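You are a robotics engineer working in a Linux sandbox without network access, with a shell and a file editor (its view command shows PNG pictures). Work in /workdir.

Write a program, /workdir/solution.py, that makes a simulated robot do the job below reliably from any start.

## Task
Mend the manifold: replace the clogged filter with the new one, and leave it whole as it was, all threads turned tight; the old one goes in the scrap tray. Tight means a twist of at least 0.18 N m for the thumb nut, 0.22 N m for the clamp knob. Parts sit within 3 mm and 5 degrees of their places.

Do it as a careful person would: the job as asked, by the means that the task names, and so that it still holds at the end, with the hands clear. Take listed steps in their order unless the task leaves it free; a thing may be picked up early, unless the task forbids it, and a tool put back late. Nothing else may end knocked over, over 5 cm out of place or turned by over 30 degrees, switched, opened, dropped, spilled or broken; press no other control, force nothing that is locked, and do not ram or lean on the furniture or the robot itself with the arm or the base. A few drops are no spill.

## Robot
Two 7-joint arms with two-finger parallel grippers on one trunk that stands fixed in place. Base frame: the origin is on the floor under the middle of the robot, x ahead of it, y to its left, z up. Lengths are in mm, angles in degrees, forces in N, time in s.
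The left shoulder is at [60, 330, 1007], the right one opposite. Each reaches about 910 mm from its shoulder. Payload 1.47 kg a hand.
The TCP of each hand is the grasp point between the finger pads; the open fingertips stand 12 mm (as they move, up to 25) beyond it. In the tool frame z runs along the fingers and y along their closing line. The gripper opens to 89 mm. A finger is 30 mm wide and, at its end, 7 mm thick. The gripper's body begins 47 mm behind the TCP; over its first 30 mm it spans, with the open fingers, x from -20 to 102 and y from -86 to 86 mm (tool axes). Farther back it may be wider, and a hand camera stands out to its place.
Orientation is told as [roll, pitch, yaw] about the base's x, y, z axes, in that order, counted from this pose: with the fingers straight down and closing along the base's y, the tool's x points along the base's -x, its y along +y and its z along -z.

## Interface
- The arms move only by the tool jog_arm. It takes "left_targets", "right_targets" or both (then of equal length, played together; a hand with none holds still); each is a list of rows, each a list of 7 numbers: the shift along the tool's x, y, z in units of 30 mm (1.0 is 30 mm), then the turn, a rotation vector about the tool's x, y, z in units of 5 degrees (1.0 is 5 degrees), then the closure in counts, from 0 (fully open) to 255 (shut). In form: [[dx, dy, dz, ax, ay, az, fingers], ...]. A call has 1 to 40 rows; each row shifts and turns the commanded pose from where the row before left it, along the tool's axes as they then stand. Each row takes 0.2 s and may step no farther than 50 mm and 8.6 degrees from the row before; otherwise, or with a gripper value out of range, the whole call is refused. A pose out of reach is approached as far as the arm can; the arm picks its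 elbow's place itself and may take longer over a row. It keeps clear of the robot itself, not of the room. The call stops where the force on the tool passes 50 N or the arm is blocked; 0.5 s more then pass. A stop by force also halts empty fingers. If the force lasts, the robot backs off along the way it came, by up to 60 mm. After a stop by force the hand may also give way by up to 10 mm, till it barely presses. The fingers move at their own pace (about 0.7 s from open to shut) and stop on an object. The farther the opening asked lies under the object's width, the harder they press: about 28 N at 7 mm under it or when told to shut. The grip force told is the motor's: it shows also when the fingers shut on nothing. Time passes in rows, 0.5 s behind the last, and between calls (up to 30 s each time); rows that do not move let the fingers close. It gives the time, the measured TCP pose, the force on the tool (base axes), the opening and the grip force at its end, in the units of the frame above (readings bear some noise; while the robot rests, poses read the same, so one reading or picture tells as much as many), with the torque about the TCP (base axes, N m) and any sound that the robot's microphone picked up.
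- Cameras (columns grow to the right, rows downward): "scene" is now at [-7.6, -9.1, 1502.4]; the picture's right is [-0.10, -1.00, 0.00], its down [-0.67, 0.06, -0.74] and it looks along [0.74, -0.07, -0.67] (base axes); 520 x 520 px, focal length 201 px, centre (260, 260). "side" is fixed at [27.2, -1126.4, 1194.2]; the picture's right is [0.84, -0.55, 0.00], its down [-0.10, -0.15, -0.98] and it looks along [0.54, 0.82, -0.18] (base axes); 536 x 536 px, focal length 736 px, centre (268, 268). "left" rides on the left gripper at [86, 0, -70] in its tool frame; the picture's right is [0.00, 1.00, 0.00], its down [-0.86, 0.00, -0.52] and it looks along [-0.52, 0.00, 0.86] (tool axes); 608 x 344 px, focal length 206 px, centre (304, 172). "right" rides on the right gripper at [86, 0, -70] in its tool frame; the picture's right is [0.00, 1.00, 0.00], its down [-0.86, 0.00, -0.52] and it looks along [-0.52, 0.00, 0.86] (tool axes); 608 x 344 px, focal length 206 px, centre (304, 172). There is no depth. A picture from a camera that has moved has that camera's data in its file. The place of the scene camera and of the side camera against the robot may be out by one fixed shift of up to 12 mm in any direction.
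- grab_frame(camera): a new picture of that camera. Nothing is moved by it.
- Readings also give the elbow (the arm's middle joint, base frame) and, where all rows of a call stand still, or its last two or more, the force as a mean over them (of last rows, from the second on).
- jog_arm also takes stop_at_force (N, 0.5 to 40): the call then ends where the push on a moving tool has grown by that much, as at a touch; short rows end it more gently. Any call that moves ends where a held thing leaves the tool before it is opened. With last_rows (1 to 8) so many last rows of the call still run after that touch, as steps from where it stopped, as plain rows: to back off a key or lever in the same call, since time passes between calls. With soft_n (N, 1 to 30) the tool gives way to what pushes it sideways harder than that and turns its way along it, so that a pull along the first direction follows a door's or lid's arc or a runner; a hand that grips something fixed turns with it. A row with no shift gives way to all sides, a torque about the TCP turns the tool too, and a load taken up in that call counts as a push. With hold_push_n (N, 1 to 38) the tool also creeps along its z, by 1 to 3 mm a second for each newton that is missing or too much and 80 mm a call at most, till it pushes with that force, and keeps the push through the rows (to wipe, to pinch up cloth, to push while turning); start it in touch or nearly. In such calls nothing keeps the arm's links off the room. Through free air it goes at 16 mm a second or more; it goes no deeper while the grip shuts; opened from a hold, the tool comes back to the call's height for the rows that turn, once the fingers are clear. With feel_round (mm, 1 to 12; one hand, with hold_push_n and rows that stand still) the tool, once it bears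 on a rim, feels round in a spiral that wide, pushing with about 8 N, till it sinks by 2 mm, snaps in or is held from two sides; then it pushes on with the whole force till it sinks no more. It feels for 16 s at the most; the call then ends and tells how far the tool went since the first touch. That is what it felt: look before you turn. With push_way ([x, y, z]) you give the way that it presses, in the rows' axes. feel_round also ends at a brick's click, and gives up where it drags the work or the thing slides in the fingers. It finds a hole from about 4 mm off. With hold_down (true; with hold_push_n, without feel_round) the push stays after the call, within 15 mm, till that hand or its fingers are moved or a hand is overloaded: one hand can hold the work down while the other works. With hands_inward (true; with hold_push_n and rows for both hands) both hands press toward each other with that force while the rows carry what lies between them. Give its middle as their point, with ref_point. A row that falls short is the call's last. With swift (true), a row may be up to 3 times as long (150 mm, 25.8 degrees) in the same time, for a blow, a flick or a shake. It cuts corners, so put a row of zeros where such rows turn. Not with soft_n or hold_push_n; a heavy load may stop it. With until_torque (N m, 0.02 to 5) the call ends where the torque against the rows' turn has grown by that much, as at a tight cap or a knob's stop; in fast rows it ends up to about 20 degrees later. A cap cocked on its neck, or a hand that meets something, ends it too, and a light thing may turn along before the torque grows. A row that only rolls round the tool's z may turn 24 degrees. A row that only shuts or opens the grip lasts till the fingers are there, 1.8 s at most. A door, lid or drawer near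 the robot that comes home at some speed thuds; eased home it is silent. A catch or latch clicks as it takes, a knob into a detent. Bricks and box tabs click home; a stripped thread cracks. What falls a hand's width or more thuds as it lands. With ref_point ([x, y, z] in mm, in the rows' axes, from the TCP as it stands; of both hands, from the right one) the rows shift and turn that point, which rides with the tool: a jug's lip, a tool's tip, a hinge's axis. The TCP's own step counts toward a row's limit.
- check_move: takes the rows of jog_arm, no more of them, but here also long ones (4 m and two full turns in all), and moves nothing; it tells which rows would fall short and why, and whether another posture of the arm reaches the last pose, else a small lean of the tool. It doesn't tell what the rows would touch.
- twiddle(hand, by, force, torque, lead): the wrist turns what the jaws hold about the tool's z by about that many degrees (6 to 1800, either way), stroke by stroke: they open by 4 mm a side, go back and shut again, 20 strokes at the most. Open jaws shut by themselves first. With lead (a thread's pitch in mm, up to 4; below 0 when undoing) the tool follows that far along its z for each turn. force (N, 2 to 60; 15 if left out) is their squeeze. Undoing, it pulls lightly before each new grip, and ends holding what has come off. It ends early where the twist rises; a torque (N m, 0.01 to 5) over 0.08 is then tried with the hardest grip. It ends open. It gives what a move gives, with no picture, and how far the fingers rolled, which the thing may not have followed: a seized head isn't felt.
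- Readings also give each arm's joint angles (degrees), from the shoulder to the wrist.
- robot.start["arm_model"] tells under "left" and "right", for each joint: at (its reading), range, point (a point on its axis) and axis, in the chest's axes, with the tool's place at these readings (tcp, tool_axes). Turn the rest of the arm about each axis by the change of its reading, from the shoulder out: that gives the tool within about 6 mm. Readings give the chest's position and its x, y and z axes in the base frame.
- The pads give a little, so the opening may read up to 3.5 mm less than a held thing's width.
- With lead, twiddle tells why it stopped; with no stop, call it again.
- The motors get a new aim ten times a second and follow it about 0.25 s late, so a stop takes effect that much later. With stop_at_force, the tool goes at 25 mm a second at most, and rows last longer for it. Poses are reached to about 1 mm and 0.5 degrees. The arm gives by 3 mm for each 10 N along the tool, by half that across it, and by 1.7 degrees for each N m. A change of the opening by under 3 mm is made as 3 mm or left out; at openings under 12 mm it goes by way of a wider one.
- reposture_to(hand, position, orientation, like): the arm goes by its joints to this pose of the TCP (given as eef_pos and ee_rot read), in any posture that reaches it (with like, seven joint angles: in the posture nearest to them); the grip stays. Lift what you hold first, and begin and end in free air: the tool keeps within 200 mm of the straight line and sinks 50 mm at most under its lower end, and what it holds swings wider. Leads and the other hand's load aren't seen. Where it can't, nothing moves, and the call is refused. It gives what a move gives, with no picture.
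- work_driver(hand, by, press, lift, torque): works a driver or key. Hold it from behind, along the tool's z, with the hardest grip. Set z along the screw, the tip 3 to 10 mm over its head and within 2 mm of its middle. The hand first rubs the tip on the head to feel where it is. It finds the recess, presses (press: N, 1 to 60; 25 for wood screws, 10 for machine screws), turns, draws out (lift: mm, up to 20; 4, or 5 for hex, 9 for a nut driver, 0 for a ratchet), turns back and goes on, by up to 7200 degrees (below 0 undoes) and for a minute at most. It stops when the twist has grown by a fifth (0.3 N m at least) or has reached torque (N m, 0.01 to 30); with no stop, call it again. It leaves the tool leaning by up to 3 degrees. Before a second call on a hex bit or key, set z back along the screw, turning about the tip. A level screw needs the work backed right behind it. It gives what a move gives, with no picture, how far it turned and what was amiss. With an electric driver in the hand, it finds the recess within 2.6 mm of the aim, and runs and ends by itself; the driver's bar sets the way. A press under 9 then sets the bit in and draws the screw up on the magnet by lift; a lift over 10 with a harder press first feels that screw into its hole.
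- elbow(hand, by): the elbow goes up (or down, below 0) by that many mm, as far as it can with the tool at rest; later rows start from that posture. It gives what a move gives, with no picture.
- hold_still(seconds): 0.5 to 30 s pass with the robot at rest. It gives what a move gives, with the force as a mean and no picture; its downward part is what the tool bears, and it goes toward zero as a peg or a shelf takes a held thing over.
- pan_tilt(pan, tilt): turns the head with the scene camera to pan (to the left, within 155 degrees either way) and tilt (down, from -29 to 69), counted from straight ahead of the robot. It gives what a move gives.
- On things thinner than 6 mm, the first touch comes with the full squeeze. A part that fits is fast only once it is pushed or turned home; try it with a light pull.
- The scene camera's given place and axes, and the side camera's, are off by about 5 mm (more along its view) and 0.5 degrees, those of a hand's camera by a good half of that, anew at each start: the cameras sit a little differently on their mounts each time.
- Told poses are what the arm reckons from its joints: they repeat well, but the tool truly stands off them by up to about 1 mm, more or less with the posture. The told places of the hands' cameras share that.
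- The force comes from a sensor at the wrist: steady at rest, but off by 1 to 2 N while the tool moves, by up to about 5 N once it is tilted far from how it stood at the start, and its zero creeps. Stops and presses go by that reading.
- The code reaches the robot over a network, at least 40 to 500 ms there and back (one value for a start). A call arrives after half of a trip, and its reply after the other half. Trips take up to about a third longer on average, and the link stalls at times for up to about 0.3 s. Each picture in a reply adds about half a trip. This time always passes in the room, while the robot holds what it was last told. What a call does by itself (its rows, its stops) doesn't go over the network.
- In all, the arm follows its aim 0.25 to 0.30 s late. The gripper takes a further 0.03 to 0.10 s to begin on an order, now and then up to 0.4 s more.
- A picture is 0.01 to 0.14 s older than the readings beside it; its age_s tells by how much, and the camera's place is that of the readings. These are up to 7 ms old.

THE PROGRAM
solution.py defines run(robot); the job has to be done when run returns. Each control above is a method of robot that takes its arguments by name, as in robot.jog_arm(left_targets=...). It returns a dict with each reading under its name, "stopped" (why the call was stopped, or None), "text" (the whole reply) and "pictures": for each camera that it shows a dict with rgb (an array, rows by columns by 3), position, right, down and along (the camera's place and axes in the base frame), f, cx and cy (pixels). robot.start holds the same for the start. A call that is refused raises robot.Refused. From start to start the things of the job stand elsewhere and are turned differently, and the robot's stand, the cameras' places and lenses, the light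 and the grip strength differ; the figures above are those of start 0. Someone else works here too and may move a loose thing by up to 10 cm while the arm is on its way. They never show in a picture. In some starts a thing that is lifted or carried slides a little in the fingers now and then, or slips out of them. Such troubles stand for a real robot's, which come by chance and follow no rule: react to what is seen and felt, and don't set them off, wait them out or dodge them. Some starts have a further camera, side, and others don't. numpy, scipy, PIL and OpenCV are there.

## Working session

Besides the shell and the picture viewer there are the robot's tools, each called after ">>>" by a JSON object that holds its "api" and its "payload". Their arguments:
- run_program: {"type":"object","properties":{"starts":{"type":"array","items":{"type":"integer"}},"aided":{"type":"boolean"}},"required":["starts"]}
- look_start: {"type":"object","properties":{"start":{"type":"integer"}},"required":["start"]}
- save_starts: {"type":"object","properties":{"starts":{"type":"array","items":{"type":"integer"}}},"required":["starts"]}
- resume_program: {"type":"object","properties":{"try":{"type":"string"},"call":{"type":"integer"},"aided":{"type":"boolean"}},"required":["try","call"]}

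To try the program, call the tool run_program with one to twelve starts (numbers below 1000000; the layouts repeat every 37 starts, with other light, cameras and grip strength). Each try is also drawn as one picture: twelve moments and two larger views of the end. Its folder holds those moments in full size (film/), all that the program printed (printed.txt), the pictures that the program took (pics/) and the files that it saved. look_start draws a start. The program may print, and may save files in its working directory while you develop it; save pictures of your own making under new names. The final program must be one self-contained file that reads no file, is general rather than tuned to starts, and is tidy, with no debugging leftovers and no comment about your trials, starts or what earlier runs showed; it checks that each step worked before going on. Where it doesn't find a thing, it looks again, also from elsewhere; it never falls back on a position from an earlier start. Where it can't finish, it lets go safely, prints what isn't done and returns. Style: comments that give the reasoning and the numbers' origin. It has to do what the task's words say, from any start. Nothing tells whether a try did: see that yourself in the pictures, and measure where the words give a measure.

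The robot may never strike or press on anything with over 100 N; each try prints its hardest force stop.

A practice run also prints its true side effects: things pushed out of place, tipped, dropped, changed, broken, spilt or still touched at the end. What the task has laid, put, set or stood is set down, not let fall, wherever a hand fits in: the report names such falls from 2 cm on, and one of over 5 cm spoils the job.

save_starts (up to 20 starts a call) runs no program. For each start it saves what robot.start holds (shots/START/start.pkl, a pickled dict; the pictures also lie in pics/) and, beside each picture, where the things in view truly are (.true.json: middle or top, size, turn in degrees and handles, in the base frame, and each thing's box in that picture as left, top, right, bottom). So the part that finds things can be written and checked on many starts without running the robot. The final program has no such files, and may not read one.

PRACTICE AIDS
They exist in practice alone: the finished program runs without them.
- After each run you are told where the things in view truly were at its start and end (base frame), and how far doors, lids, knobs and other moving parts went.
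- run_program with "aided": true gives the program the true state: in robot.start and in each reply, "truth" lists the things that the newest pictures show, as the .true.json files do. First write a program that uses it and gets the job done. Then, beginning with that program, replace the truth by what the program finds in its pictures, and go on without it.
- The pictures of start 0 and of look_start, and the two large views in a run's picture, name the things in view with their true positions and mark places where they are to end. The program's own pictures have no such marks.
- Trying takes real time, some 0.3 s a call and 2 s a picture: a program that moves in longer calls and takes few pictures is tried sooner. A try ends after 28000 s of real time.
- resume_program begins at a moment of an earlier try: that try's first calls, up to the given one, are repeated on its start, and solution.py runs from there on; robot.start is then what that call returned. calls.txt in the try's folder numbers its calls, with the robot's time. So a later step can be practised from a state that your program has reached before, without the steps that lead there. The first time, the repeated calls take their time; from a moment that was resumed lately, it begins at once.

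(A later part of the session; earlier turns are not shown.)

```bash
cd /workdir; mkdir -p dev; cat > dev/tab.py <<'E'
import json,glob,pickle
for s in range(37):
    T={}
    for f in glob.glob(f'shots/{s}/pics/*.true.json'):
        for t in json.load(open(f))['things']:
            T[t['name']]=t
    d=pickle.load(open(f'shots/{s}/start.pkl','rb'))
    print(s,list(d['pictures']), d['left_eef_pos'],d['left_ee_rot'],d['right_eef_pos'],d['right_ee_rot'],d['chest position'],d['head pan, tilt'], [ (p['f'],p['rgb'].shape) for p in d['pictures'].values()])
    for n,t in T.items():
        print('    ',n,t.get('centre',t.get('top')),t['size'],t['yaw'],t.get('tilt'),t.get('foot_top_z'))
E
python3 dev/tab.py
```

```text
0 ['scene', 'right', 'left', 'side'] [379.5, 95.3, 1169.9] [0.0, -0.1, 0.0] [406.6, -221.2, 1097.3] [-0.1, -0.1, -0.1] [0.1, 0.1, 1006.8] [-5.5, 42.3] [(201.3, (520, 520, 3)), (205.9, (344, 608, 3)), (205.9, (344, 608, 3)), (736.3, (536, 536, 3))]
     bowl seal [690.0, -100.0, 782.0] [54.0, 54.0, 4.0] -90.0 0 [780.0, 784.0]
     new filter [576.0, -181.0, 770.0] [28.0, 28.0, 60.0] -146.0 0 [740.0, 800.0]
     filter bowl [690.0, -100.0, 831.0] [51.0, 51.0, 94.0] -90.0 0 [784.0, 878.0]
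     fiber washer [690.0, -100.0, 880.0] [22.0, 22.0, 4.0] -90.0 0 [878.0, 882.0]
     clamp knob [690.0, -100.0, 894.0] [38.0, 38.0, 25.0] -90.0 0 [882.0, 907.0]
     scrap [745.0, 180.0, 744.0] [144.0, 104.0] -55.0 None None
1 ['scene', 'right', 'left', 'side'] [389.2, 41.3, 1061.7] [0.0, 0.0, 0.0] [318.5, -228.2, 1141.3] [-0.2, -0.1, 0.1] [-0.1, 0.0, 1006.9] [-11.3, 46.8] [(264.9, (520, 520, 3)), (205.9, (344, 608, 3)), (205.9, (344, 608, 3)), (594.5, (536, 536, 3))]
     bowl seal [640.0, -100.0, 782.0] [54.0, 54.0, 4.0] -90.0 0 [780.0, 784.0]
     new filter [605.0, -438.0, 770.0] [28.0, 28.0, 60.0] -176.0 0 [740.0, 800.0]
     filter bowl [640.0, -100.0, 831.0] [51.0, 51.0, 94.0] -90.0 0 [784.0, 878.0]
     fiber washer [640.0, -100.0, 880.0] [22.0, 22.0, 4.0] -90.0 0 [878.0, 882.0]
     clamp knob [640.0, -100.0, 894.0] [38.0, 38.0, 25.0] -90.0 0 [882.0, 907.0]
     scrap [649.0, 105.0, 744.0] [144.0, 104.0] -72.0 None None
     scrap tray [649.0, 105.0, 755.0] [150.0, 110.0, 30.0] -72.0 0 [740.0, 770.0]
2 ['scene', 'right', 'left', 'side'] [388.0, 48.2, 1062.1] [0.0, 0.0, -0.1] [343.2, -187.9, 1186.3] [0.3, -0.1, -0.1] [-0.0, 0.0, 1007.0] [-13.4, 39.6] [(228.1, (520, 520, 3)), (205.9, (344, 608, 3)), (205.9, (344, 608, 3)), (672.3, (536, 536, 3))]
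     bowl seal [690.0, -150.0, 782.0] [54.0, 54.0, 4.0] -90.0 0 [780.0, 784.0]
     new filter [716.0, -310.0, 770.0] [28.0, 28.0, 60.0] 57.0 0 [740.0, 800.0]
     filter bowl [690.0, -150.0, 831.0] [51.0, 51.0, 94.0] -90.0 0 [784.0, 878.0]
     fiber washer [690.0, -150.0, 880.0] [22.0, 22.0, 4.0] -90.0 0 [878.0, 882.0]
     clamp knob [690.0, -150.0, 894.0] [38.0, 38.0, 25.0] -90.0 0 [882.0, 907.0]
     scrap [648.0, 67.0, 744.0] [144.0, 104.0] -94.0 None None
     scrap tray [648.0, 67.0, 755.0] [150.0, 110.0, 30.0] -94.0 0 [740.0, 770.0]
3 ['scene', 'right', 'left', 'side'] [389.7, 36.9, 1061.7] [0.0, 0.0, 0.0] [391.8, -246.1, 1111.3] [0.0, 0.0, 0.0] [0.1, 0.0, 1007.0] [-4.6, 47.2] [(263.0, (520, 520, 3)), (205.9, (344, 608, 3)), (205.9, (344, 608, 3)), (594.1, (536, 536, 3))]
     bowl seal [640.0, -150.0, 782.0] [54.0, 54.0, 4.0] -90.0 0 [780.0, 784.0]
     new filter [698.0, -468.0, 770.0] [28.0, 28.0, 60.0] -109.0 0 [740.0, 800.0]
     filter bowl [640.0, -150.0, 831.0] [51.0, 51.0, 94.0] -90.0 0 [784.0, 878.0]
     fiber washer [640.0, -150.0, 880.0] [22.0, 22.0, 4.0] -90.0 0 [878.0, 882.0]
     clamp knob [640.0, -150.0, 894.0] [38.0, 38.0, 25.0] -90.0 0 [882.0, 907.0]
     scrap [610.0, 210.0, 744.0] [144.0, 104.0] -53.0 None None
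     scrap tray [610.0, 210.0, 755.0] [150.0, 110.0, 30.0] -53.0 0 [740.0, 770.0]
4 ['scene', 'right', 'left', 'side'] [361.5, 150.0, 1141.9] [0.0, 0.0, 0.0] [360.4, -153.4, 1152.3] [0.0, 0.0, 0.0] [-0.0, 0.1, 1007.0] [3.0, 44.8] [(211.9, (520, 520, 3)), (205.9, (344, 608, 3)), (205.9, (344, 608, 3)), (736.3, (536, 536, 3))]
     bowl seal [640.0, -100.0, 782.0] [54.0, 54.0, 4.0] -90.0 0 [780.0, 784.0]
     new filter [671.0, -242.0, 770.0] [28.0, 28.0, 60.0] -87.0 0 [740.0, 800.0]
     filter bowl [640.0, -100.0, 831.0] [51.0, 51.0, 94.0] -90.0 0 [784.0, 878.0]
     clamp knob [640.0, -100.0, 894.0] [38.0, 38.0, 25.0] -90.0 0 [882.0, 907.0]
     scrap [690.0, 248.0, 744.0] [144.0, 104.0] -100.0 None None
5 ['scene', 'right', 'left', 'side'] [364.7, 285.9, 1120.7] [0.0, 0.0, 0.0] [376.3, -107.9, 1149.4] [0.0, 0.0, 0.0] [0.2, 0.0, 1007.0] [14.5, 46.9] [(243.7, (520, 520, 3)), (205.9, (344, 608, 3)), (205.9, (344, 608, 3)), (586.9, (536, 536, 3))]
     bowl seal [640.0, 50.0, 782.0] [54.0, 54.0, 4.0] -90.0 0 [780.0, 784.0]
     new filter [715.0, -45.0, 770.0] [28.0, 28.0, 60.0] -71.0 0 [740.0, 800.0]
     filter bowl [640.0, 50.0, 831.0] [51.0, 51.0, 94.0] -90.0 0 [784.0, 878.0]
     fiber washer [640.0, 50.0, 880.0] [22.0, 22.0, 4.0] -90.0 0 [878.0, 882.0]
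     clamp knob [640.0, 50.0, 894.0] [38.0, 38.0, 25.0] -90.0 0 [882.0, 907.0]
     scrap [661.0, 418.0, 744.0] [144.0, 104.0] -74.0 None None
6 ['scene', 'right', 'left', 'side'] [376.4, 109.2, 1191.6] [0.0, -0.1, 0.0] [348.8, -177.3, 1183.2] [0.0, 0.0, 0.0] [0.0, -0.1, 1007.1] [-7.9, 40.0] [(236.4, (520, 520, 3)), (205.9, (344, 608, 3)), (205.9, (344, 608, 3)), (529.7, (536, 536, 3))]
     bowl seal [640.0, -50.0, 782.0] [54.0, 54.0, 4.0] -90.0 0 [780.0, 784.0]
     new filter [533.0, -172.0, 770.0] [28.0, 28.0, 60.0] 113.0 0 [740.0, 800.0]
     filter bowl [640.0, -50.0, 831.0] [51.0, 51.0, 94.0] -90.0 0 [784.0, 878.0]
     fiber washer [640.0, -50.0, 880.0] [22.0, 22.0, 4.0] -90.0 0 [878.0, 882.0]
     clamp knob [640.0, -50.0, 894.0] [38.0, 38.0, 25.0] -90.0 0 [882.0, 907.0]
     scrap [710.0, 157.0, 744.0] [144.0, 104.0] -93.0 None None
7 ['scene', 'right', 'left', 'side'] [458.1, 64.1, 1186.9] [0.0, 0.0, 0.0] [314.3, -232.3, 1173.4] [0.0, 0.1, 0.2] [0.1, 0.1, 1007.0] [-11.7, 44.6] [(209.2, (520, 520, 3)), (205.9, (344, 608, 3)), (205.9, (344, 608, 3)), (528.8, (536, 536, 3))]
     bowl seal [690.0, -100.0, 782.0] [54.0, 54.0, 4.0] -90.0 0 [780.0, 784.0]
     new filter [624.0, -394.0, 770.0] [28.0, 28.0, 60.0] -122.0 0 [740.0, 800.0]
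     filter bowl [690.0, -100.0, 831.0] [51.0, 51.0, 94.0] -90.0 0 [784.0, 878.0]
     fiber washer [690.0, -100.0, 880.0] [22.0, 22.0, 4.0] -90.0 0 [878.0, 882.0]
     clamp knob [690.0, -100.0, 894.0] [38.0, 38.0, 25.0] -90.0 0 [882.0, 907.0]
     scrap [744.0, 129.0, 744.0] [144.0, 104.0] -87.0 None None
8 ['scene', 'right', 'left', 'side'] [372.9, 119.5, 1089.4] [0.1, 0.1, 0.1] [347.2, -180.7, 1117.0] [0.0, 0.0, 0.0] [-0.0, 0.1, 1007.0] [2.6, 50.3] [(246.3, (520, 520, 3)), (205.9, (344, 608, 3)), (205.9, (344, 608, 3)), (538.6, (536, 536, 3))]
     bowl seal [640.0, -150.0, 782.0] [54.0, 54.0, 4.0] -90.0 0 [780.0, 784.0]
     new filter [646.0, -265.0, 770.0] [28.0, 28.0, 60.0] -131.0 0 [740.0, 800.0]
     filter bowl [640.0, -150.0, 831.0] [51.0, 51.0, 94.0] -90.0 0 [784.0, 878.0]
     fiber washer [640.0, -150.0, 880.0] [22.0, 22.0, 4.0] -90.0 0 [878.0, 882.0]
     clamp knob [640.0, -150.0, 894.0] [38.0, 38.0, 25.0] -90.0 0 [882.0, 907.0]
     scrap [629.0, 182.0, 744.0] [144.0, 104.0] -79.0 None None
     scrap tray [629.0, 182.0, 755.0] [150.0, 110.0, 30.0] -79.0 0 [740.0, 770.0]
9 ['scene', 'right', 'left', 'side'] [347.9, 179.7, 1181.8] [-0.1, -0.1, 0.0] [360.4, -152.5, 1101.8] [0.0, 0.0, 0.0] [-0.1, 0.0, 1006.9] [3.7, 46.7] [(260.1, (520, 520, 3)), (205.9, (344, 608, 3)), (205.9, (344, 608, 3)), (517.1, (536, 536, 3))]
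     bowl seal [640.0, 50.0, 782.0] [54.0, 54.0, 4.0] -90.0 0 [780.0, 784.0]
     new filter [709.0, -322.0, 770.0] [28.0, 28.0, 60.0] 132.0 0 [740.0, 800.0]
     filter bowl [640.0, 50.0, 831.0] [51.0, 51.0, 94.0] -90.0 0 [784.0, 878.0]
     fiber washer [640.0, 50.0, 880.0] [22.0, 22.0, 4.0] -90.0 0 [878.0, 882.0]
     clamp knob [640.0, 50.0, 894.0] [38.0, 38.0, 25.0] -90.0 0 [882.0, 907.0]
     scrap [572.0, 346.0, 744.0] [144.0, 104.0] -100.0 None None
10 ['scene', 'right', 'left', 'side'] [376.6, 108.1, 1087.5] [0.0, 0.0, 0.0] [433.0, -234.3, 1118.4] [0.0, 0.0, 0.0] [-0.1, -0.1, 1007.1] [-6.4, 31.1] [(206.8, (520, 520, 3)), (205.9, (344, 608, 3)), (205.9, (344, 608, 3)), (620.5, (536, 536, 3))]
     bowl seal [690.0, -50.0, 782.0] [54.0, 54.0, 4.0] -90.0 0 [780.0, 784.0]
     new filter [772.0, -372.0, 770.0] [28.0, 28.0, 60.0] -169.0 0 [740.0, 800.0]
     filter bowl [690.0, -50.0, 831.0] [51.0, 51.0, 94.0] -90.0 0 [784.0, 878.0]
     fiber washer [690.0, -50.0, 880.0] [22.0, 22.0, 4.0] -90.0 0 [878.0, 882.0]
     clamp knob [690.0, -50.0, 894.0] [38.0, 38.0, 25.0] -90.0 0 [882.0, 907.0]
     scrap [734.0, 286.0, 744.0] [144.0, 104.0] -116.0 None None
11 ['scene', 'right', 'left', 'side'] [322.1, 222.8, 1131.9] [0.0, 0.0, 0.0] [381.2, -90.8, 1120.2] [0.0, 0.0, 0.0] [0.2, 0.1, 1007.1] [9.6, 46.6] [(249.3, (520, 520, 3)), (205.9, (344, 608, 3)), (205.9, (344, 608, 3)), (736.3, (536, 536, 3))]
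     bowl seal [640.0, 50.0, 782.0] [54.0, 54.0, 4.0] -90.0 0 [780.0, 784.0]
     new filter [574.0, -52.0, 770.0] [28.0, 28.0, 60.0] 37.0 0 [740.0, 800.0]
     filter bowl [640.0, 50.0, 831.0] [51.0, 51.0, 94.0] -90.0 0 [784.0, 878.0]
     fiber washer [640.0, 50.0, 880.0] [22.0, 22.0, 4.0] -90.0 0 [878.0, 882.0]
     clamp knob [640.0, 50.0, 894.0] [38.0, 38.0, 25.0] -90.0 0 [882.0, 907.0]
     scrap [608.0, 254.0, 744.0] [144.0, 104.0] -109.0 None None
12 ['scene', 'right', 'left', 'side'] [377.6, 104.8, 1189.1] [0.0, 0.0, 0.0] [341.3, -191.8, 1178.8] [0.0, 0.0, 0.0] [0.0, -0.0, 1006.9] [-11.1, 54.6] [(263.5, (520, 520, 3)), (205.9, (344, 608, 3)), (205.9, (344, 608, 3)), (589.0, (536, 536, 3))]
     bowl seal [690.0, -50.0, 782.0] [54.0, 54.0, 4.0] -90.0 0 [780.0, 784.0]
     new filter [770.0, -395.0, 770.0] [28.0, 28.0, 60.0] -107.0 0 [740.0, 800.0]
     filter bowl [690.0, -50.0, 831.0] [51.0, 51.0, 94.0] -90.0 0 [784.0, 878.0]
     fiber washer [690.0, -50.0, 880.0] [22.0, 22.0, 4.0] -90.0 0 [878.0, 882.0]
     clamp knob [690.0, -50.0, 894.0] [38.0, 38.0, 25.0] -90.0 0 [882.0, 907.0]
     scrap [680.0, 163.0, 744.0] [144.0, 104.0] -121.0 None None
13 ['scene', 'right', 'left', 'side'] [391.7, 247.4, 1168.9] [0.0, -0.1, 0.0] [364.8, -142.3, 1157.8] [0.0, 0.0, 0.0] [-0.1, 0.2, 1007.1] [17.4, 50.5] [(258.0, (520, 520, 3)), (205.9, (344, 608, 3)), (205.9, (344, 608, 3)), (719.3, (536, 536, 3))]
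     bowl seal [640.0, 50.0, 782.0] [54.0, 54.0, 4.0] -90.0 0 [780.0, 784.0]
     new filter [672.0, -106.0, 770.0] [28.0, 28.0, 60.0] -147.0 0 [740.0, 800.0]
     filter bowl [640.0, 50.0, 831.0] [51.0, 51.0, 94.0] -90.0 0 [784.0, 878.0]
     fiber washer [640.0, 50.0, 880.0] [22.0, 22.0, 4.0] -90.0 0 [878.0, 882.0]
     clamp knob [640.0, 50.0, 894.0] [38.0, 38.0, 25.0] -90.0 0 [882.0, 907.0]
     scrap [653.0, 340.0, 744.0] [144.0, 104.0] -61.0 None None
14 ['scene', 'right', 'left', 'side'] [339.2, 194.6, 1144.7] [-0.2, -0.1, -0.3] [367.3, -136.0, 1087.8] [0.0, 0.0, 0.0] [0.1, -0.1, 1007.1] [7.7, 42.7] [(228.7, (520, 520, 3)), (205.9, (344, 608, 3)), (205.9, (344, 608, 3)), (736.3, (536, 536, 3))]
     bowl seal [640.0, 50.0, 782.0] [54.0, 54.0, 4.0] -90.0 0 [780.0, 784.0]
     new filter [575.0, -94.0, 770.0] [28.0, 28.0, 60.0] 122.0 0 [740.0, 800.0]
     filter bowl [640.0, 50.0, 831.0] [51.0, 51.0, 94.0] -90.0 0 [784.0, 878.0]
     clamp knob [640.0, 50.0, 894.0] [38.0, 38.0, 25.0] -90.0 0 [882.0, 907.0]
     scrap [798.0, 374.0, 744.0] [144.0, 104.0] -71.0 None None
15 ['scene', 'right', 'left', 'side'] [365.4, 140.5, 1184.5] [0.0, 0.0, 0.0] [344.1, -187.9, 1108.5] [-0.1, 0.1, -0.1] [-0.0, -0.0, 1007.1] [1.9, 45.1] [(205.1, (520, 520, 3)), (205.9, (344, 608, 3)), (205.9, (344, 608, 3)), (736.3, (536, 536, 3))]
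     bowl seal [640.0, 0.0, 782.0] [54.0, 54.0, 4.0] -90.0 0 [780.0, 784.0]
     new filter [703.0, -281.0, 770.0] [28.0, 28.0, 60.0] 79.0 0 [740.0, 800.0]
     filter bowl [640.0, 0.0, 831.0] [51.0, 51.0, 94.0] -90.0 0 [784.0, 878.0]
     fiber washer [640.0, 0.0, 880.0] [22.0, 22.0, 4.0] -90.0 0 [878.0, 882.0]
     clamp knob [640.0, 0.0, 894.0] [38.0, 38.0, 25.0] -90.0 0 [882.0, 907.0]
     scrap [662.0, 263.0, 744.0] [144.0, 104.0] -71.0 None None
16 ['scene', 'right', 'left', 'side'] [384.8, 69.3, 1123.4] [-0.1, 0.0, 0.0] [331.3, -209.7, 1159.4] [0.0, -0.1, 0.1] [0.0, -0.1, 1006.9] [-0.5, 48.1] [(229.4, (520, 520, 3)), (205.9, (344, 608, 3)), (205.9, (344, 608, 3)), (653.6, (536, 536, 3))]
     bowl seal [640.0, -100.0, 782.0] [54.0, 54.0, 4.0] -90.0 0 [780.0, 784.0]
     new filter [743.0, -312.0, 770.0] [28.0, 28.0, 60.0] -57.0 0 [740.0, 800.0]
     filter bowl [640.0, -100.0, 831.0] [51.0, 51.0, 94.0] -90.0 0 [784.0, 878.0]
     fiber washer [640.0, -100.0, 880.0] [22.0, 22.0, 4.0] -90.0 0 [878.0, 882.0]
     clamp knob [640.0, -100.0, 894.0] [38.0, 38.0, 25.0] -90.0 0 [882.0, 907.0]
     scrap [675.0, 145.0, 744.0] [144.0, 104.0] -99.0 None None
17 ['scene', 'right', 'left', 'side'] [350.3, 175.5, 1142.6] [0.0, 0.1, 0.0] [379.0, -98.8, 1105.7] [0.0, 0.0, 0.0] [-0.0, 0.0, 1007.1] [1.0, 50.6] [(207.4, (520, 520, 3)), (205.9, (344, 608, 3)), (205.9, (344, 608, 3)), (581.1, (536, 536, 3))]
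     bowl seal [690.0, 50.0, 782.0] [54.0, 54.0, 4.0] -90.0 0 [780.0, 784.0]
     new filter [685.0, -110.0, 770.0] [28.0, 28.0, 60.0] 48.0 0 [740.0, 800.0]
     filter bowl [690.0, 50.0, 831.0] [51.0, 51.0, 94.0] -90.0 0 [784.0, 878.0]
     fiber washer [690.0, 50.0, 880.0] [22.0, 22.0, 4.0] -90.0 0 [878.0, 882.0]
     clamp knob [690.0, 50.0, 894.0] [38.0, 38.0, 25.0] -90.0 0 [882.0, 907.0]
     scrap [726.0, 390.0, 744.0] [144.0, 104.0] -89.0 None None
18 ['scene', 'right', 'left', 'side'] [362.4, 147.1, 1124.6] [0.1, 0.1, -0.1] [400.3, -232.2, 1082.5] [0.0, 0.0, 0.0] [-0.0, 0.1, 1007.1] [-1.0, 37.4] [(216.6, (520, 520, 3)), (205.9, (344, 608, 3)), (205.9, (344, 608, 3)), (682.9, (536, 536, 3))]
     bowl seal [640.0, -50.0, 782.0] [54.0, 54.0, 4.0] -90.0 0 [780.0, 784.0]
     new filter [723.0, -433.0, 770.0] [28.0, 28.0, 60.0] -27.0 0 [740.0, 800.0]
     filter bowl [640.0, -50.0, 831.0] [51.0, 51.0, 94.0] -90.0 0 [784.0, 878.0]
     fiber washer [640.0, -50.0, 880.0] [22.0, 22.0, 4.0] -90.0 0 [878.0, 882.0]
     clamp knob [640.0, -50.0, 894.0] [38.0, 38.0, 25.0] -90.0 0 [882.0, 907.0]
     scrap [717.0, 252.0, 744.0] [144.0, 104.0] -83.0 None None
19 ['scene', 'right', 'left', 'side'] [382.6, 81.1, 1133.9] [0.1, 0.1, 0.0] [338.8, -196.2, 1140.3] [0.0, 0.0, 0.0] [0.0, -0.0, 1007.0] [-2.3, 47.2] [(215.3, (520, 520, 3)), (205.9, (344, 608, 3)), (205.9, (344, 608, 3)), (596.6, (536, 536, 3))]
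     bowl seal [690.0, -150.0, 782.0] [54.0, 54.0, 4.0] -90.0 0 [780.0, 784.0]
     new filter [873.0, -347.0, 770.0] [28.0, 28.0, 60.0] -64.0 0 [740.0, 800.0]
     filter bowl [690.0, -150.0, 831.0] [51.0, 51.0, 94.0] -90.0 0 [784.0, 878.0]
     fiber washer [690.0, -150.0, 880.0] [22.0, 22.0, 4.0] -90.0 0 [878.0, 882.0]
     clamp knob [690.0, -150.0, 894.0] [38.0, 38.0, 25.0] -90.0 0 [882.0, 907.0]
     scrap [639.0, 157.0, 744.0] [144.0, 104.0] -106.0 None None
20 ['scene', 'right', 'left', 'side'] [361.2, 150.6, 1120.8] [0.0, 0.0, -0.1] [404.9, -224.3, 1087.1] [0.0, -0.1, 0.0] [0.1, 0.0, 1007.0] [4.0, 46.9] [(210.9, (520, 520, 3)), (205.9, (344, 608, 3)), (205.9, (344, 608, 3)), (563.4, (536, 536, 3))]
     bowl seal [640.0, -150.0, 782.0] [54.0, 54.0, 4.0] -90.0 0 [780.0, 784.0]
     new filter [714.0, -28.0, 770.0] [28.0, 28.0, 60.0] -7.0 0 [740.0, 800.0]
     filter bowl [640.0, -150.0, 831.0] [51.0, 51.0, 94.0] -90.0 0 [784.0, 878.0]
     fiber washer [640.0, -150.0, 880.0] [22.0, 22.0, 4.0] -90.0 0 [878.0, 882.0]
     clamp knob [640.0, -150.0, 894.0] [38.0, 38.0, 25.0] -90.0 0 [882.0, 907.0]
     scrap [617.0, 214.0, 744.0] [144.0, 104.0] -67.0 None None
21 ['scene', 'right', 'left', 'side'] [317.8, 39.8, 1137.9] [0.0, 0.0, 0.0] [385.2, -256.3, 1101.6] [0.0, 0.0, 0.0] [-0.1, -0.1, 1006.9] [-7.4, 46.4] [(203.0, (520, 520, 3)), (205.9, (344, 608, 3)), (205.9, (344, 608, 3)), (600.4, (536, 536, 3))]
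     bowl seal [640.0, -150.0, 782.0] [54.0, 54.0, 4.0] -90.0 0 [780.0, 784.0]
     new filter [649.0, -503.0, 770.0] [28.0, 28.0, 60.0] -178.0 0 [740.0, 800.0]
     filter bowl [640.0, -150.0, 831.0] [51.0, 51.0, 94.0] -90.0 0 [784.0, 878.0]
     fiber washer [640.0, -150.0, 880.0] [22.0, 22.0, 4.0] -90.0 0 [878.0, 882.0]
     clamp knob [640.0, -150.0, 894.0] [38.0, 38.0, 25.0] -90.0 0 [882.0, 907.0]
     scrap [637.0, 176.0, 744.0] [144.0, 104.0] -74.0 None None
22 ['scene', 'right', 'left', 'side'] [380.0, 92.2, 1124.5] [0.0, 0.0, -0.1] [374.1, -272.2, 1136.6] [0.1, -0.1, 0.1] [0.0, 0.0, 1007.0] [-11.0, 46.8] [(204.3, (520, 520, 3)), (205.9, (344, 608, 3)), (205.9, (344, 608, 3)), (736.3, (536, 536, 3))]
     bowl seal [640.0, -150.0, 782.0] [54.0, 54.0, 4.0] -90.0 0 [780.0, 784.0]
     new filter [628.0, -438.0, 770.0] [28.0, 28.0, 60.0] -77.0 0 [740.0, 800.0]
     filter bowl [640.0, -150.0, 831.0] [51.0, 51.0, 94.0] -90.0 0 [784.0, 878.0]
     fiber washer [640.0, -150.0, 880.0] [22.0, 22.0, 4.0] -90.0 0 [878.0, 882.0]
     clamp knob [640.0, -150.0, 894.0] [38.0, 38.0, 25.0] -90.0 0 [882.0, 907.0]
     scrap [649.0, 105.0, 744.0] [144.0, 104.0] -55.0 None None
23 ['scene', 'right', 'left', 'side'] [372.6, 119.4, 1086.1] [0.0, 0.0, 0.0] [346.8, -181.4, 1154.6] [0.0, 0.0, 0.0] [0.0, -0.0, 1006.8] [2.9, 45.7] [(212.9, (520, 520, 3)), (205.9, (344, 608, 3)), (205.9, (344, 608, 3)), (567.1, (536, 536, 3))]
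     bowl seal [640.0, -50.0, 782.0] [54.0, 54.0, 4.0] -90.0 0 [780.0, 784.0]
     new filter [629.0, -226.0, 770.0] [28.0, 28.0, 60.0] 176.0 0 [740.0, 800.0]
     filter bowl [640.0, -50.0, 831.0] [51.0, 51.0, 94.0] -90.0 0 [784.0, 878.0]
     fiber washer [640.0, -50.0, 880.0] [22.0, 22.0, 4.0] -90.0 0 [878.0, 882.0]
     clamp knob [640.0, -50.0, 894.0] [38.0, 38.0, 25.0] -90.0 0 [882.0, 907.0]
     scrap [688.0, 294.0, 744.0] [144.0, 104.0] -53.0 None None
24 ['scene', 'right', 'left', 'side'] [378.5, 101.1, 1188.4] [0.0, -0.1, 0.1] [330.1, -210.9, 1171.0] [0.0, 0.0, 0.0] [-0.0, 0.0, 1007.0] [-3.3, 46.0] [(264.4, (520, 520, 3)), (205.9, (344, 608, 3)), (205.9, (344, 608, 3)), (736.3, (536, 536, 3))]
     bowl seal [640.0, -50.0, 782.0] [54.0, 54.0, 4.0] -90.0 0 [780.0, 784.0]
     new filter [602.0, -429.0, 770.0] [28.0, 28.0, 60.0] -5.0 0 [740.0, 800.0]
     filter bowl [640.0, -50.0, 831.0] [51.0, 51.0, 94.0] -90.0 0 [784.0, 878.0]
     clamp knob [640.0, -50.0, 894.0] [38.0, 38.0, 25.0] -90.0 0 [882.0, 907.0]
     scrap [749.0, 289.0, 744.0] [144.0, 104.0] -121.0 None None
25 ['scene', 'right', 'left', 'side'] [369.2, 130.4, 1144.9] [0.1, -0.1, -0.1] [314.0, -234.5, 1161.0] [-0.1, 0.1, 0.0] [0.0, -0.0, 1007.0] [-3.7, 45.5] [(218.3, (520, 520, 3)), (205.9, (344, 608, 3)), (205.9, (344, 608, 3)), (736.3, (536, 536, 3))]
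     bowl seal [640.0, -100.0, 782.0] [54.0, 54.0, 4.0] -90.0 0 [780.0, 784.0]
     new filter [646.0, -279.0, 770.0] [28.0, 28.0, 60.0] 49.0 0 [740.0, 800.0]
     filter bowl [640.0, -100.0, 831.0] [51.0, 51.0, 94.0] -90.0 0 [784.0, 878.0]
     fiber washer [640.0, -100.0, 880.0] [22.0, 22.0, 4.0] -90.0 0 [878.0, 882.0]
     clamp knob [640.0, -100.0, 894.0] [38.0, 38.0, 25.0] -90.0 0 [882.0, 907.0]
     scrap [611.0, 103.0, 744.0] [144.0, 104.0] -125.0 None None
26 ['scene', 'right', 'left', 'side'] [349.6, 176.3, 1114.0] [0.0, 0.0, 0.0] [340.8, -192.3, 1120.6] [0.0, 0.0, 0.0] [0.1, 0.1, 1006.9] [3.4, 49.3] [(230.8, (520, 520, 3)), (205.9, (344, 608, 3)), (205.9, (344, 608, 3)), (736.3, (536, 536, 3))]
     bowl seal [640.0, -50.0, 782.0] [54.0, 54.0, 4.0] -90.0 0 [780.0, 784.0]
     new filter [725.0, -222.0, 770.0] [28.0, 28.0, 60.0] -161.0 0 [740.0, 800.0]
     filter bowl [640.0, -50.0, 831.0] [51.0, 51.0, 94.0] -90.0 0 [784.0, 878.0]
     fiber washer [640.0, -50.0, 880.0] [22.0, 22.0, 4.0] -90.0 0 [878.0, 882.0]
     clamp knob [640.0, -50.0, 894.0] [38.0, 38.0, 25.0] -90.0 0 [882.0, 907.0]
     scrap [660.0, 283.0, 744.0] [144.0, 104.0] -67.0 None None
27 ['scene', 'right', 'left', 'side'] [370.0, 129.1, 1188.2] [-0.1, 0.0, 0.1] [359.6, -155.4, 1098.0] [0.1, 0.0, 0.4] [-0.0, -0.1, 1007.2] [-1.4, 37.3] [(195.9, (520, 520, 3)), (205.9, (344, 608, 3)), (205.9, (344, 608, 3)), (619.8, (536, 536, 3))]
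     bowl seal [640.0, 0.0, 782.0] [54.0, 54.0, 4.0] -90.0 0 [780.0, 784.0]
     new filter [674.0, -288.0, 770.0] [28.0, 28.0, 60.0] 47.0 0 [740.0, 800.0]
     filter bowl [640.0, 0.0, 831.0] [51.0, 51.0, 94.0] -90.0 0 [784.0, 878.0]
     fiber washer [640.0, 0.0, 880.0] [22.0, 22.0, 4.0] -90.0 0 [878.0, 882.0]
     clamp knob [640.0, 0.0, 894.0] [38.0, 38.0, 25.0] -90.0 0 [882.0, 907.0]
     scrap [781.0, 327.0, 744.0] [144.0, 104.0] -52.0 None None
28 ['scene', 'right', 'left', 'side'] [365.0, 141.6, 1105.7] [0.0, 0.0, 0.0] [361.4, -148.9, 1181.6] [0.0, 0.0, 0.1] [0.1, 0.2, 1007.0] [2.7, 45.9] [(251.4, (520, 520, 3)), (205.9, (344, 608, 3)), (205.9, (344, 608, 3)), (656.7, (536, 536, 3))]
     bowl seal [640.0, 0.0, 782.0] [54.0, 54.0, 4.0] -90.0 0 [780.0, 784.0]
     new filter [668.0, -221.0, 770.0] [28.0, 28.0, 60.0] 114.0 0 [740.0, 800.0]
     filter bowl [640.0, 0.0, 831.0] [51.0, 51.0, 94.0] -90.0 0 [784.0, 878.0]
     fiber washer [640.0, 0.0, 880.0] [22.0, 22.0, 4.0] -90.0 0 [878.0, 882.0]
     clamp knob [640.0, 0.0, 894.0] [38.0, 38.0, 25.0] -90.0 0 [882.0, 907.0]
     scrap [696.0, 282.0, 744.0] [144.0, 104.0] -101.0 None None
29 ['scene', 'right', 'left', 'side'] [377.4, 103.8, 1086.4] [0.0, 0.0, 0.0] [344.6, -186.5, 1118.2] [0.0, 0.0, -0.1] [0.0, 0.2, 1007.1] [3.0, 45.4] [(242.5, (520, 520, 3)), (205.9, (344, 608, 3)), (205.9, (344, 608, 3)), (623.4, (536, 536, 3))]
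     bowl seal [690.0, -100.0, 782.0] [54.0, 54.0, 4.0] -90.0 0 [780.0, 784.0]
     new filter [603.0, -185.0, 770.0] [28.0, 28.0, 60.0] -63.0 0 [740.0, 800.0]
     filter bowl [690.0, -100.0, 831.0] [51.0, 51.0, 94.0] -90.0 0 [784.0, 878.0]
     fiber washer [690.0, -100.0, 880.0] [22.0, 22.0, 4.0] -90.0 0 [878.0, 882.0]
     clamp knob [690.0, -100.0, 894.0] [38.0, 38.0, 25.0] -90.0 0 [882.0, 907.0]
     scrap [707.0, 246.0, 744.0] [144.0, 104.0] -81.0 None None
30 ['scene', 'right', 'left', 'side'] [378.3, 101.4, 1139.7] [0.1, 0.0, 0.0] [358.8, -157.0, 1087.5] [0.0, -0.1, 0.0] [0.1, 0.1, 1007.0] [3.4, 45.9] [(210.0, (520, 520, 3)), (205.9, (344, 608, 3)), (205.9, (344, 608, 3)), (736.3, (536, 536, 3))]
     bowl seal [640.0, -100.0, 782.0] [54.0, 54.0, 4.0] -90.0 0 [780.0, 784.0]
     new filter [661.0, -277.0, 770.0] [28.0, 28.0, 60.0] -11.0 0 [740.0, 800.0]
     filter bowl [640.0, -100.0, 831.0] [51.0, 51.0, 94.0] -90.0 0 [784.0, 878.0]
     fiber washer [640.0, -100.0, 880.0] [22.0, 22.0, 4.0] -90.0 0 [878.0, 882.0]
     clamp knob [640.0, -100.0, 894.0] [38.0, 38.0, 25.0] -90.0 0 [882.0, 907.0]
     scrap [722.0, 234.0, 744.0] [144.0, 104.0] -99.0 None None
31 ['scene', 'right', 'left', 'side'] [365.8, 139.0, 1187.2] [0.0, 0.1, -0.1] [354.7, -165.0, 1144.9] [0.0, 0.0, 0.0] [0.1, -0.0, 1007.1] [1.6, 46.8] [(253.4, (520, 520, 3)), (205.9, (344, 608, 3)), (205.9, (344, 608, 3)), (599.2, (536, 536, 3))]
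     bowl seal [640.0, -50.0, 782.0] [54.0, 54.0, 4.0] -90.0 0 [780.0, 784.0]
     new filter [683.0, -320.0, 770.0] [28.0, 28.0, 60.0] -21.0 0 [740.0, 800.0]
     filter bowl [640.0, -50.0, 831.0] [51.0, 51.0, 94.0] -90.0 0 [784.0, 878.0]
     fiber washer [640.0, -50.0, 880.0] [22.0, 22.0, 4.0] -90.0 0 [878.0, 882.0]
     clamp knob [640.0, -50.0, 894.0] [38.0, 38.0, 25.0] -90.0 0 [882.0, 907.0]
     scrap [615.0, 263.0, 744.0] [144.0, 104.0] -60.0 None None
32 ['scene', 'right', 'left', 'side'] [386.2, 63.2, 1103.7] [-0.1, 0.0, 0.0] [349.3, -177.3, 1145.9] [0.0, 0.0, 0.0] [-0.1, 0.1, 1006.9] [1.2, 46.1] [(260.4, (520, 520, 3)), (205.9, (344, 608, 3)), (205.9, (344, 608, 3)), (736.3, (536, 536, 3))]
     bowl seal [640.0, -150.0, 782.0] [54.0, 54.0, 4.0] -90.0 0 [780.0, 784.0]
     new filter [560.0, -299.0, 770.0] [28.0, 28.0, 60.0] -148.0 0 [740.0, 800.0]
     filter bowl [640.0, -150.0, 831.0] [51.0, 51.0, 94.0] -90.0 0 [784.0, 878.0]
     clamp knob [640.0, -150.0, 894.0] [38.0, 38.0, 25.0] -90.0 0 [882.0, 907.0]
     scrap [679.0, 174.0, 744.0] [144.0, 104.0] -83.0 None None
33 ['scene', 'right', 'left', 'side'] [376.2, 108.4, 1084.8] [0.0, 0.0, 0.0] [336.6, -200.2, 1142.4] [0.0, 0.0, -0.1] [0.1, -0.0, 1007.2] [-2.5, 46.7] [(212.8, (520, 520, 3)), (205.9, (344, 608, 3)), (205.9, (344, 608, 3)), (617.6, (536, 536, 3))]
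     bowl seal [640.0, -100.0, 782.0] [54.0, 54.0, 4.0] -90.0 0 [780.0, 784.0]
     new filter [538.0, -199.0, 770.0] [28.0, 28.0, 60.0] 51.0 0 [740.0, 800.0]
     filter bowl [640.0, -100.0, 831.0] [51.0, 51.0, 94.0] -90.0 0 [784.0, 878.0]
     fiber washer [640.0, -100.0, 880.0] [22.0, 22.0, 4.0] -90.0 0 [878.0, 882.0]
     clamp knob [640.0, -100.0, 894.0] [38.0, 38.0, 25.0] -90.0 0 [882.0, 907.0]
     scrap [680.0, 163.0, 744.0] [144.0, 104.0] -69.0 None None
34 ['scene', 'right', 'left', 'side'] [340.9, 193.8, 1155.2] [0.1, -0.1, -0.1] [355.1, -165.3, 1133.1] [0.1, -0.1, 0.0] [0.4, 0.0, 1006.9] [5.1, 47.4] [(212.6, (520, 520, 3)), (205.9, (344, 608, 3)), (205.9, (344, 608, 3)), (551.7, (536, 536, 3))]
     bowl seal [640.0, -50.0, 782.0] [54.0, 54.0, 4.0] -90.0 0 [780.0, 784.0]
     new filter [529.0, -70.0, 770.0] [28.0, 28.0, 60.0] 29.0 0 [740.0, 800.0]
     filter bowl [640.0, -50.0, 831.0] [51.0, 51.0, 94.0] -90.0 0 [784.0, 878.0]
     fiber washer [640.0, -50.0, 880.0] [22.0, 22.0, 4.0] -90.0 0 [878.0, 882.0]
     clamp knob [640.0, -50.0, 894.0] [38.0, 38.0, 25.0] -90.0 0 [882.0, 907.0]
     scrap [819.0, 249.0, 744.0] [144.0, 104.0] -128.0 None None
35 ['scene', 'right', 'left', 'side'] [378.7, 99.5, 1088.4] [0.0, 0.0, 0.0] [337.7, -198.2, 1135.8] [-0.1, 0.0, 0.0] [0.0, 0.1, 1007.0] [-1.3, 45.4] [(253.8, (520, 520, 3)), (205.9, (344, 608, 3)), (205.9, (344, 608, 3)), (517.5, (536, 536, 3))]
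     bowl seal [640.0, -50.0, 782.0] [54.0, 54.0, 4.0] -90.0 0 [780.0, 784.0]
     new filter [739.0, -268.0, 770.0] [28.0, 28.0, 60.0] 98.0 0 [740.0, 800.0]
     filter bowl [640.0, -50.0, 831.0] [51.0, 51.0, 94.0] -90.0 0 [784.0, 878.0]
     fiber washer [640.0, -50.0, 880.0] [22.0, 22.0, 4.0] -90.0 0 [878.0, 882.0]
     clamp knob [640.0, -50.0, 894.0] [38.0, 38.0, 25.0] -90.0 0 [882.0, 907.0]
     scrap [689.0, 215.0, 744.0] [144.0, 104.0] -101.0 None None
36 ['scene', 'right', 'left', 'side'] [372.3, 123.4, 1161.5] [-0.1, 0.1, 0.1] [358.0, -156.7, 1152.2] [-0.1, 0.0, -0.1] [-0.1, -0.2, 1006.9] [-0.3, 47.3] [(226.9, (520, 520, 3)), (205.9, (344, 608, 3)), (205.9, (344, 608, 3)), (569.9, (536, 536, 3))]
     bowl seal [640.0, -50.0, 782.0] [54.0, 54.0, 4.0] -90.0 0 [780.0, 784.0]
     new filter [528.0, -189.0, 770.0] [28.0, 28.0, 60.0] 63.0 0 [740.0, 800.0]
     filter bowl [640.0, -50.0, 831.0] [51.0, 51.0, 94.0] -90.0 0 [784.0, 878.0]
     fiber washer [640.0, -50.0, 880.0] [22.0, 22.0, 4.0] -90.0 0 [878.0, 882.0]
     clamp knob [640.0, -50.0, 894.0] [38.0, 38.0, 25.0] -90.0 0 [882.0, 907.0]
     scrap [737.0, 230.0, 744.0] [144.0, 104.0] -130.0 None None
```

```bash
cd /workdir; cat > dev/mont.py <<'E'
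import cv2,numpy as np,sys
ims=[cv2.imread(f'shots/{s}/pics/000_side.png') for s in range(12)]
rows=[np.hstack(ims[i:i+4]) for i in range(0,12,4)]
cv2.imwrite('dev/m.png',np.vstack(rows))
im=cv2.imread('shots/0/pics/000_side.png')
cv2.imwrite('dev/c.png',cv2.resize(im[215:445,160:536],None,fx=4,fy=4,interpolation=cv2.INTER_CUBIC))
E
python3 dev/mont.py
```

```text
(no output)
```

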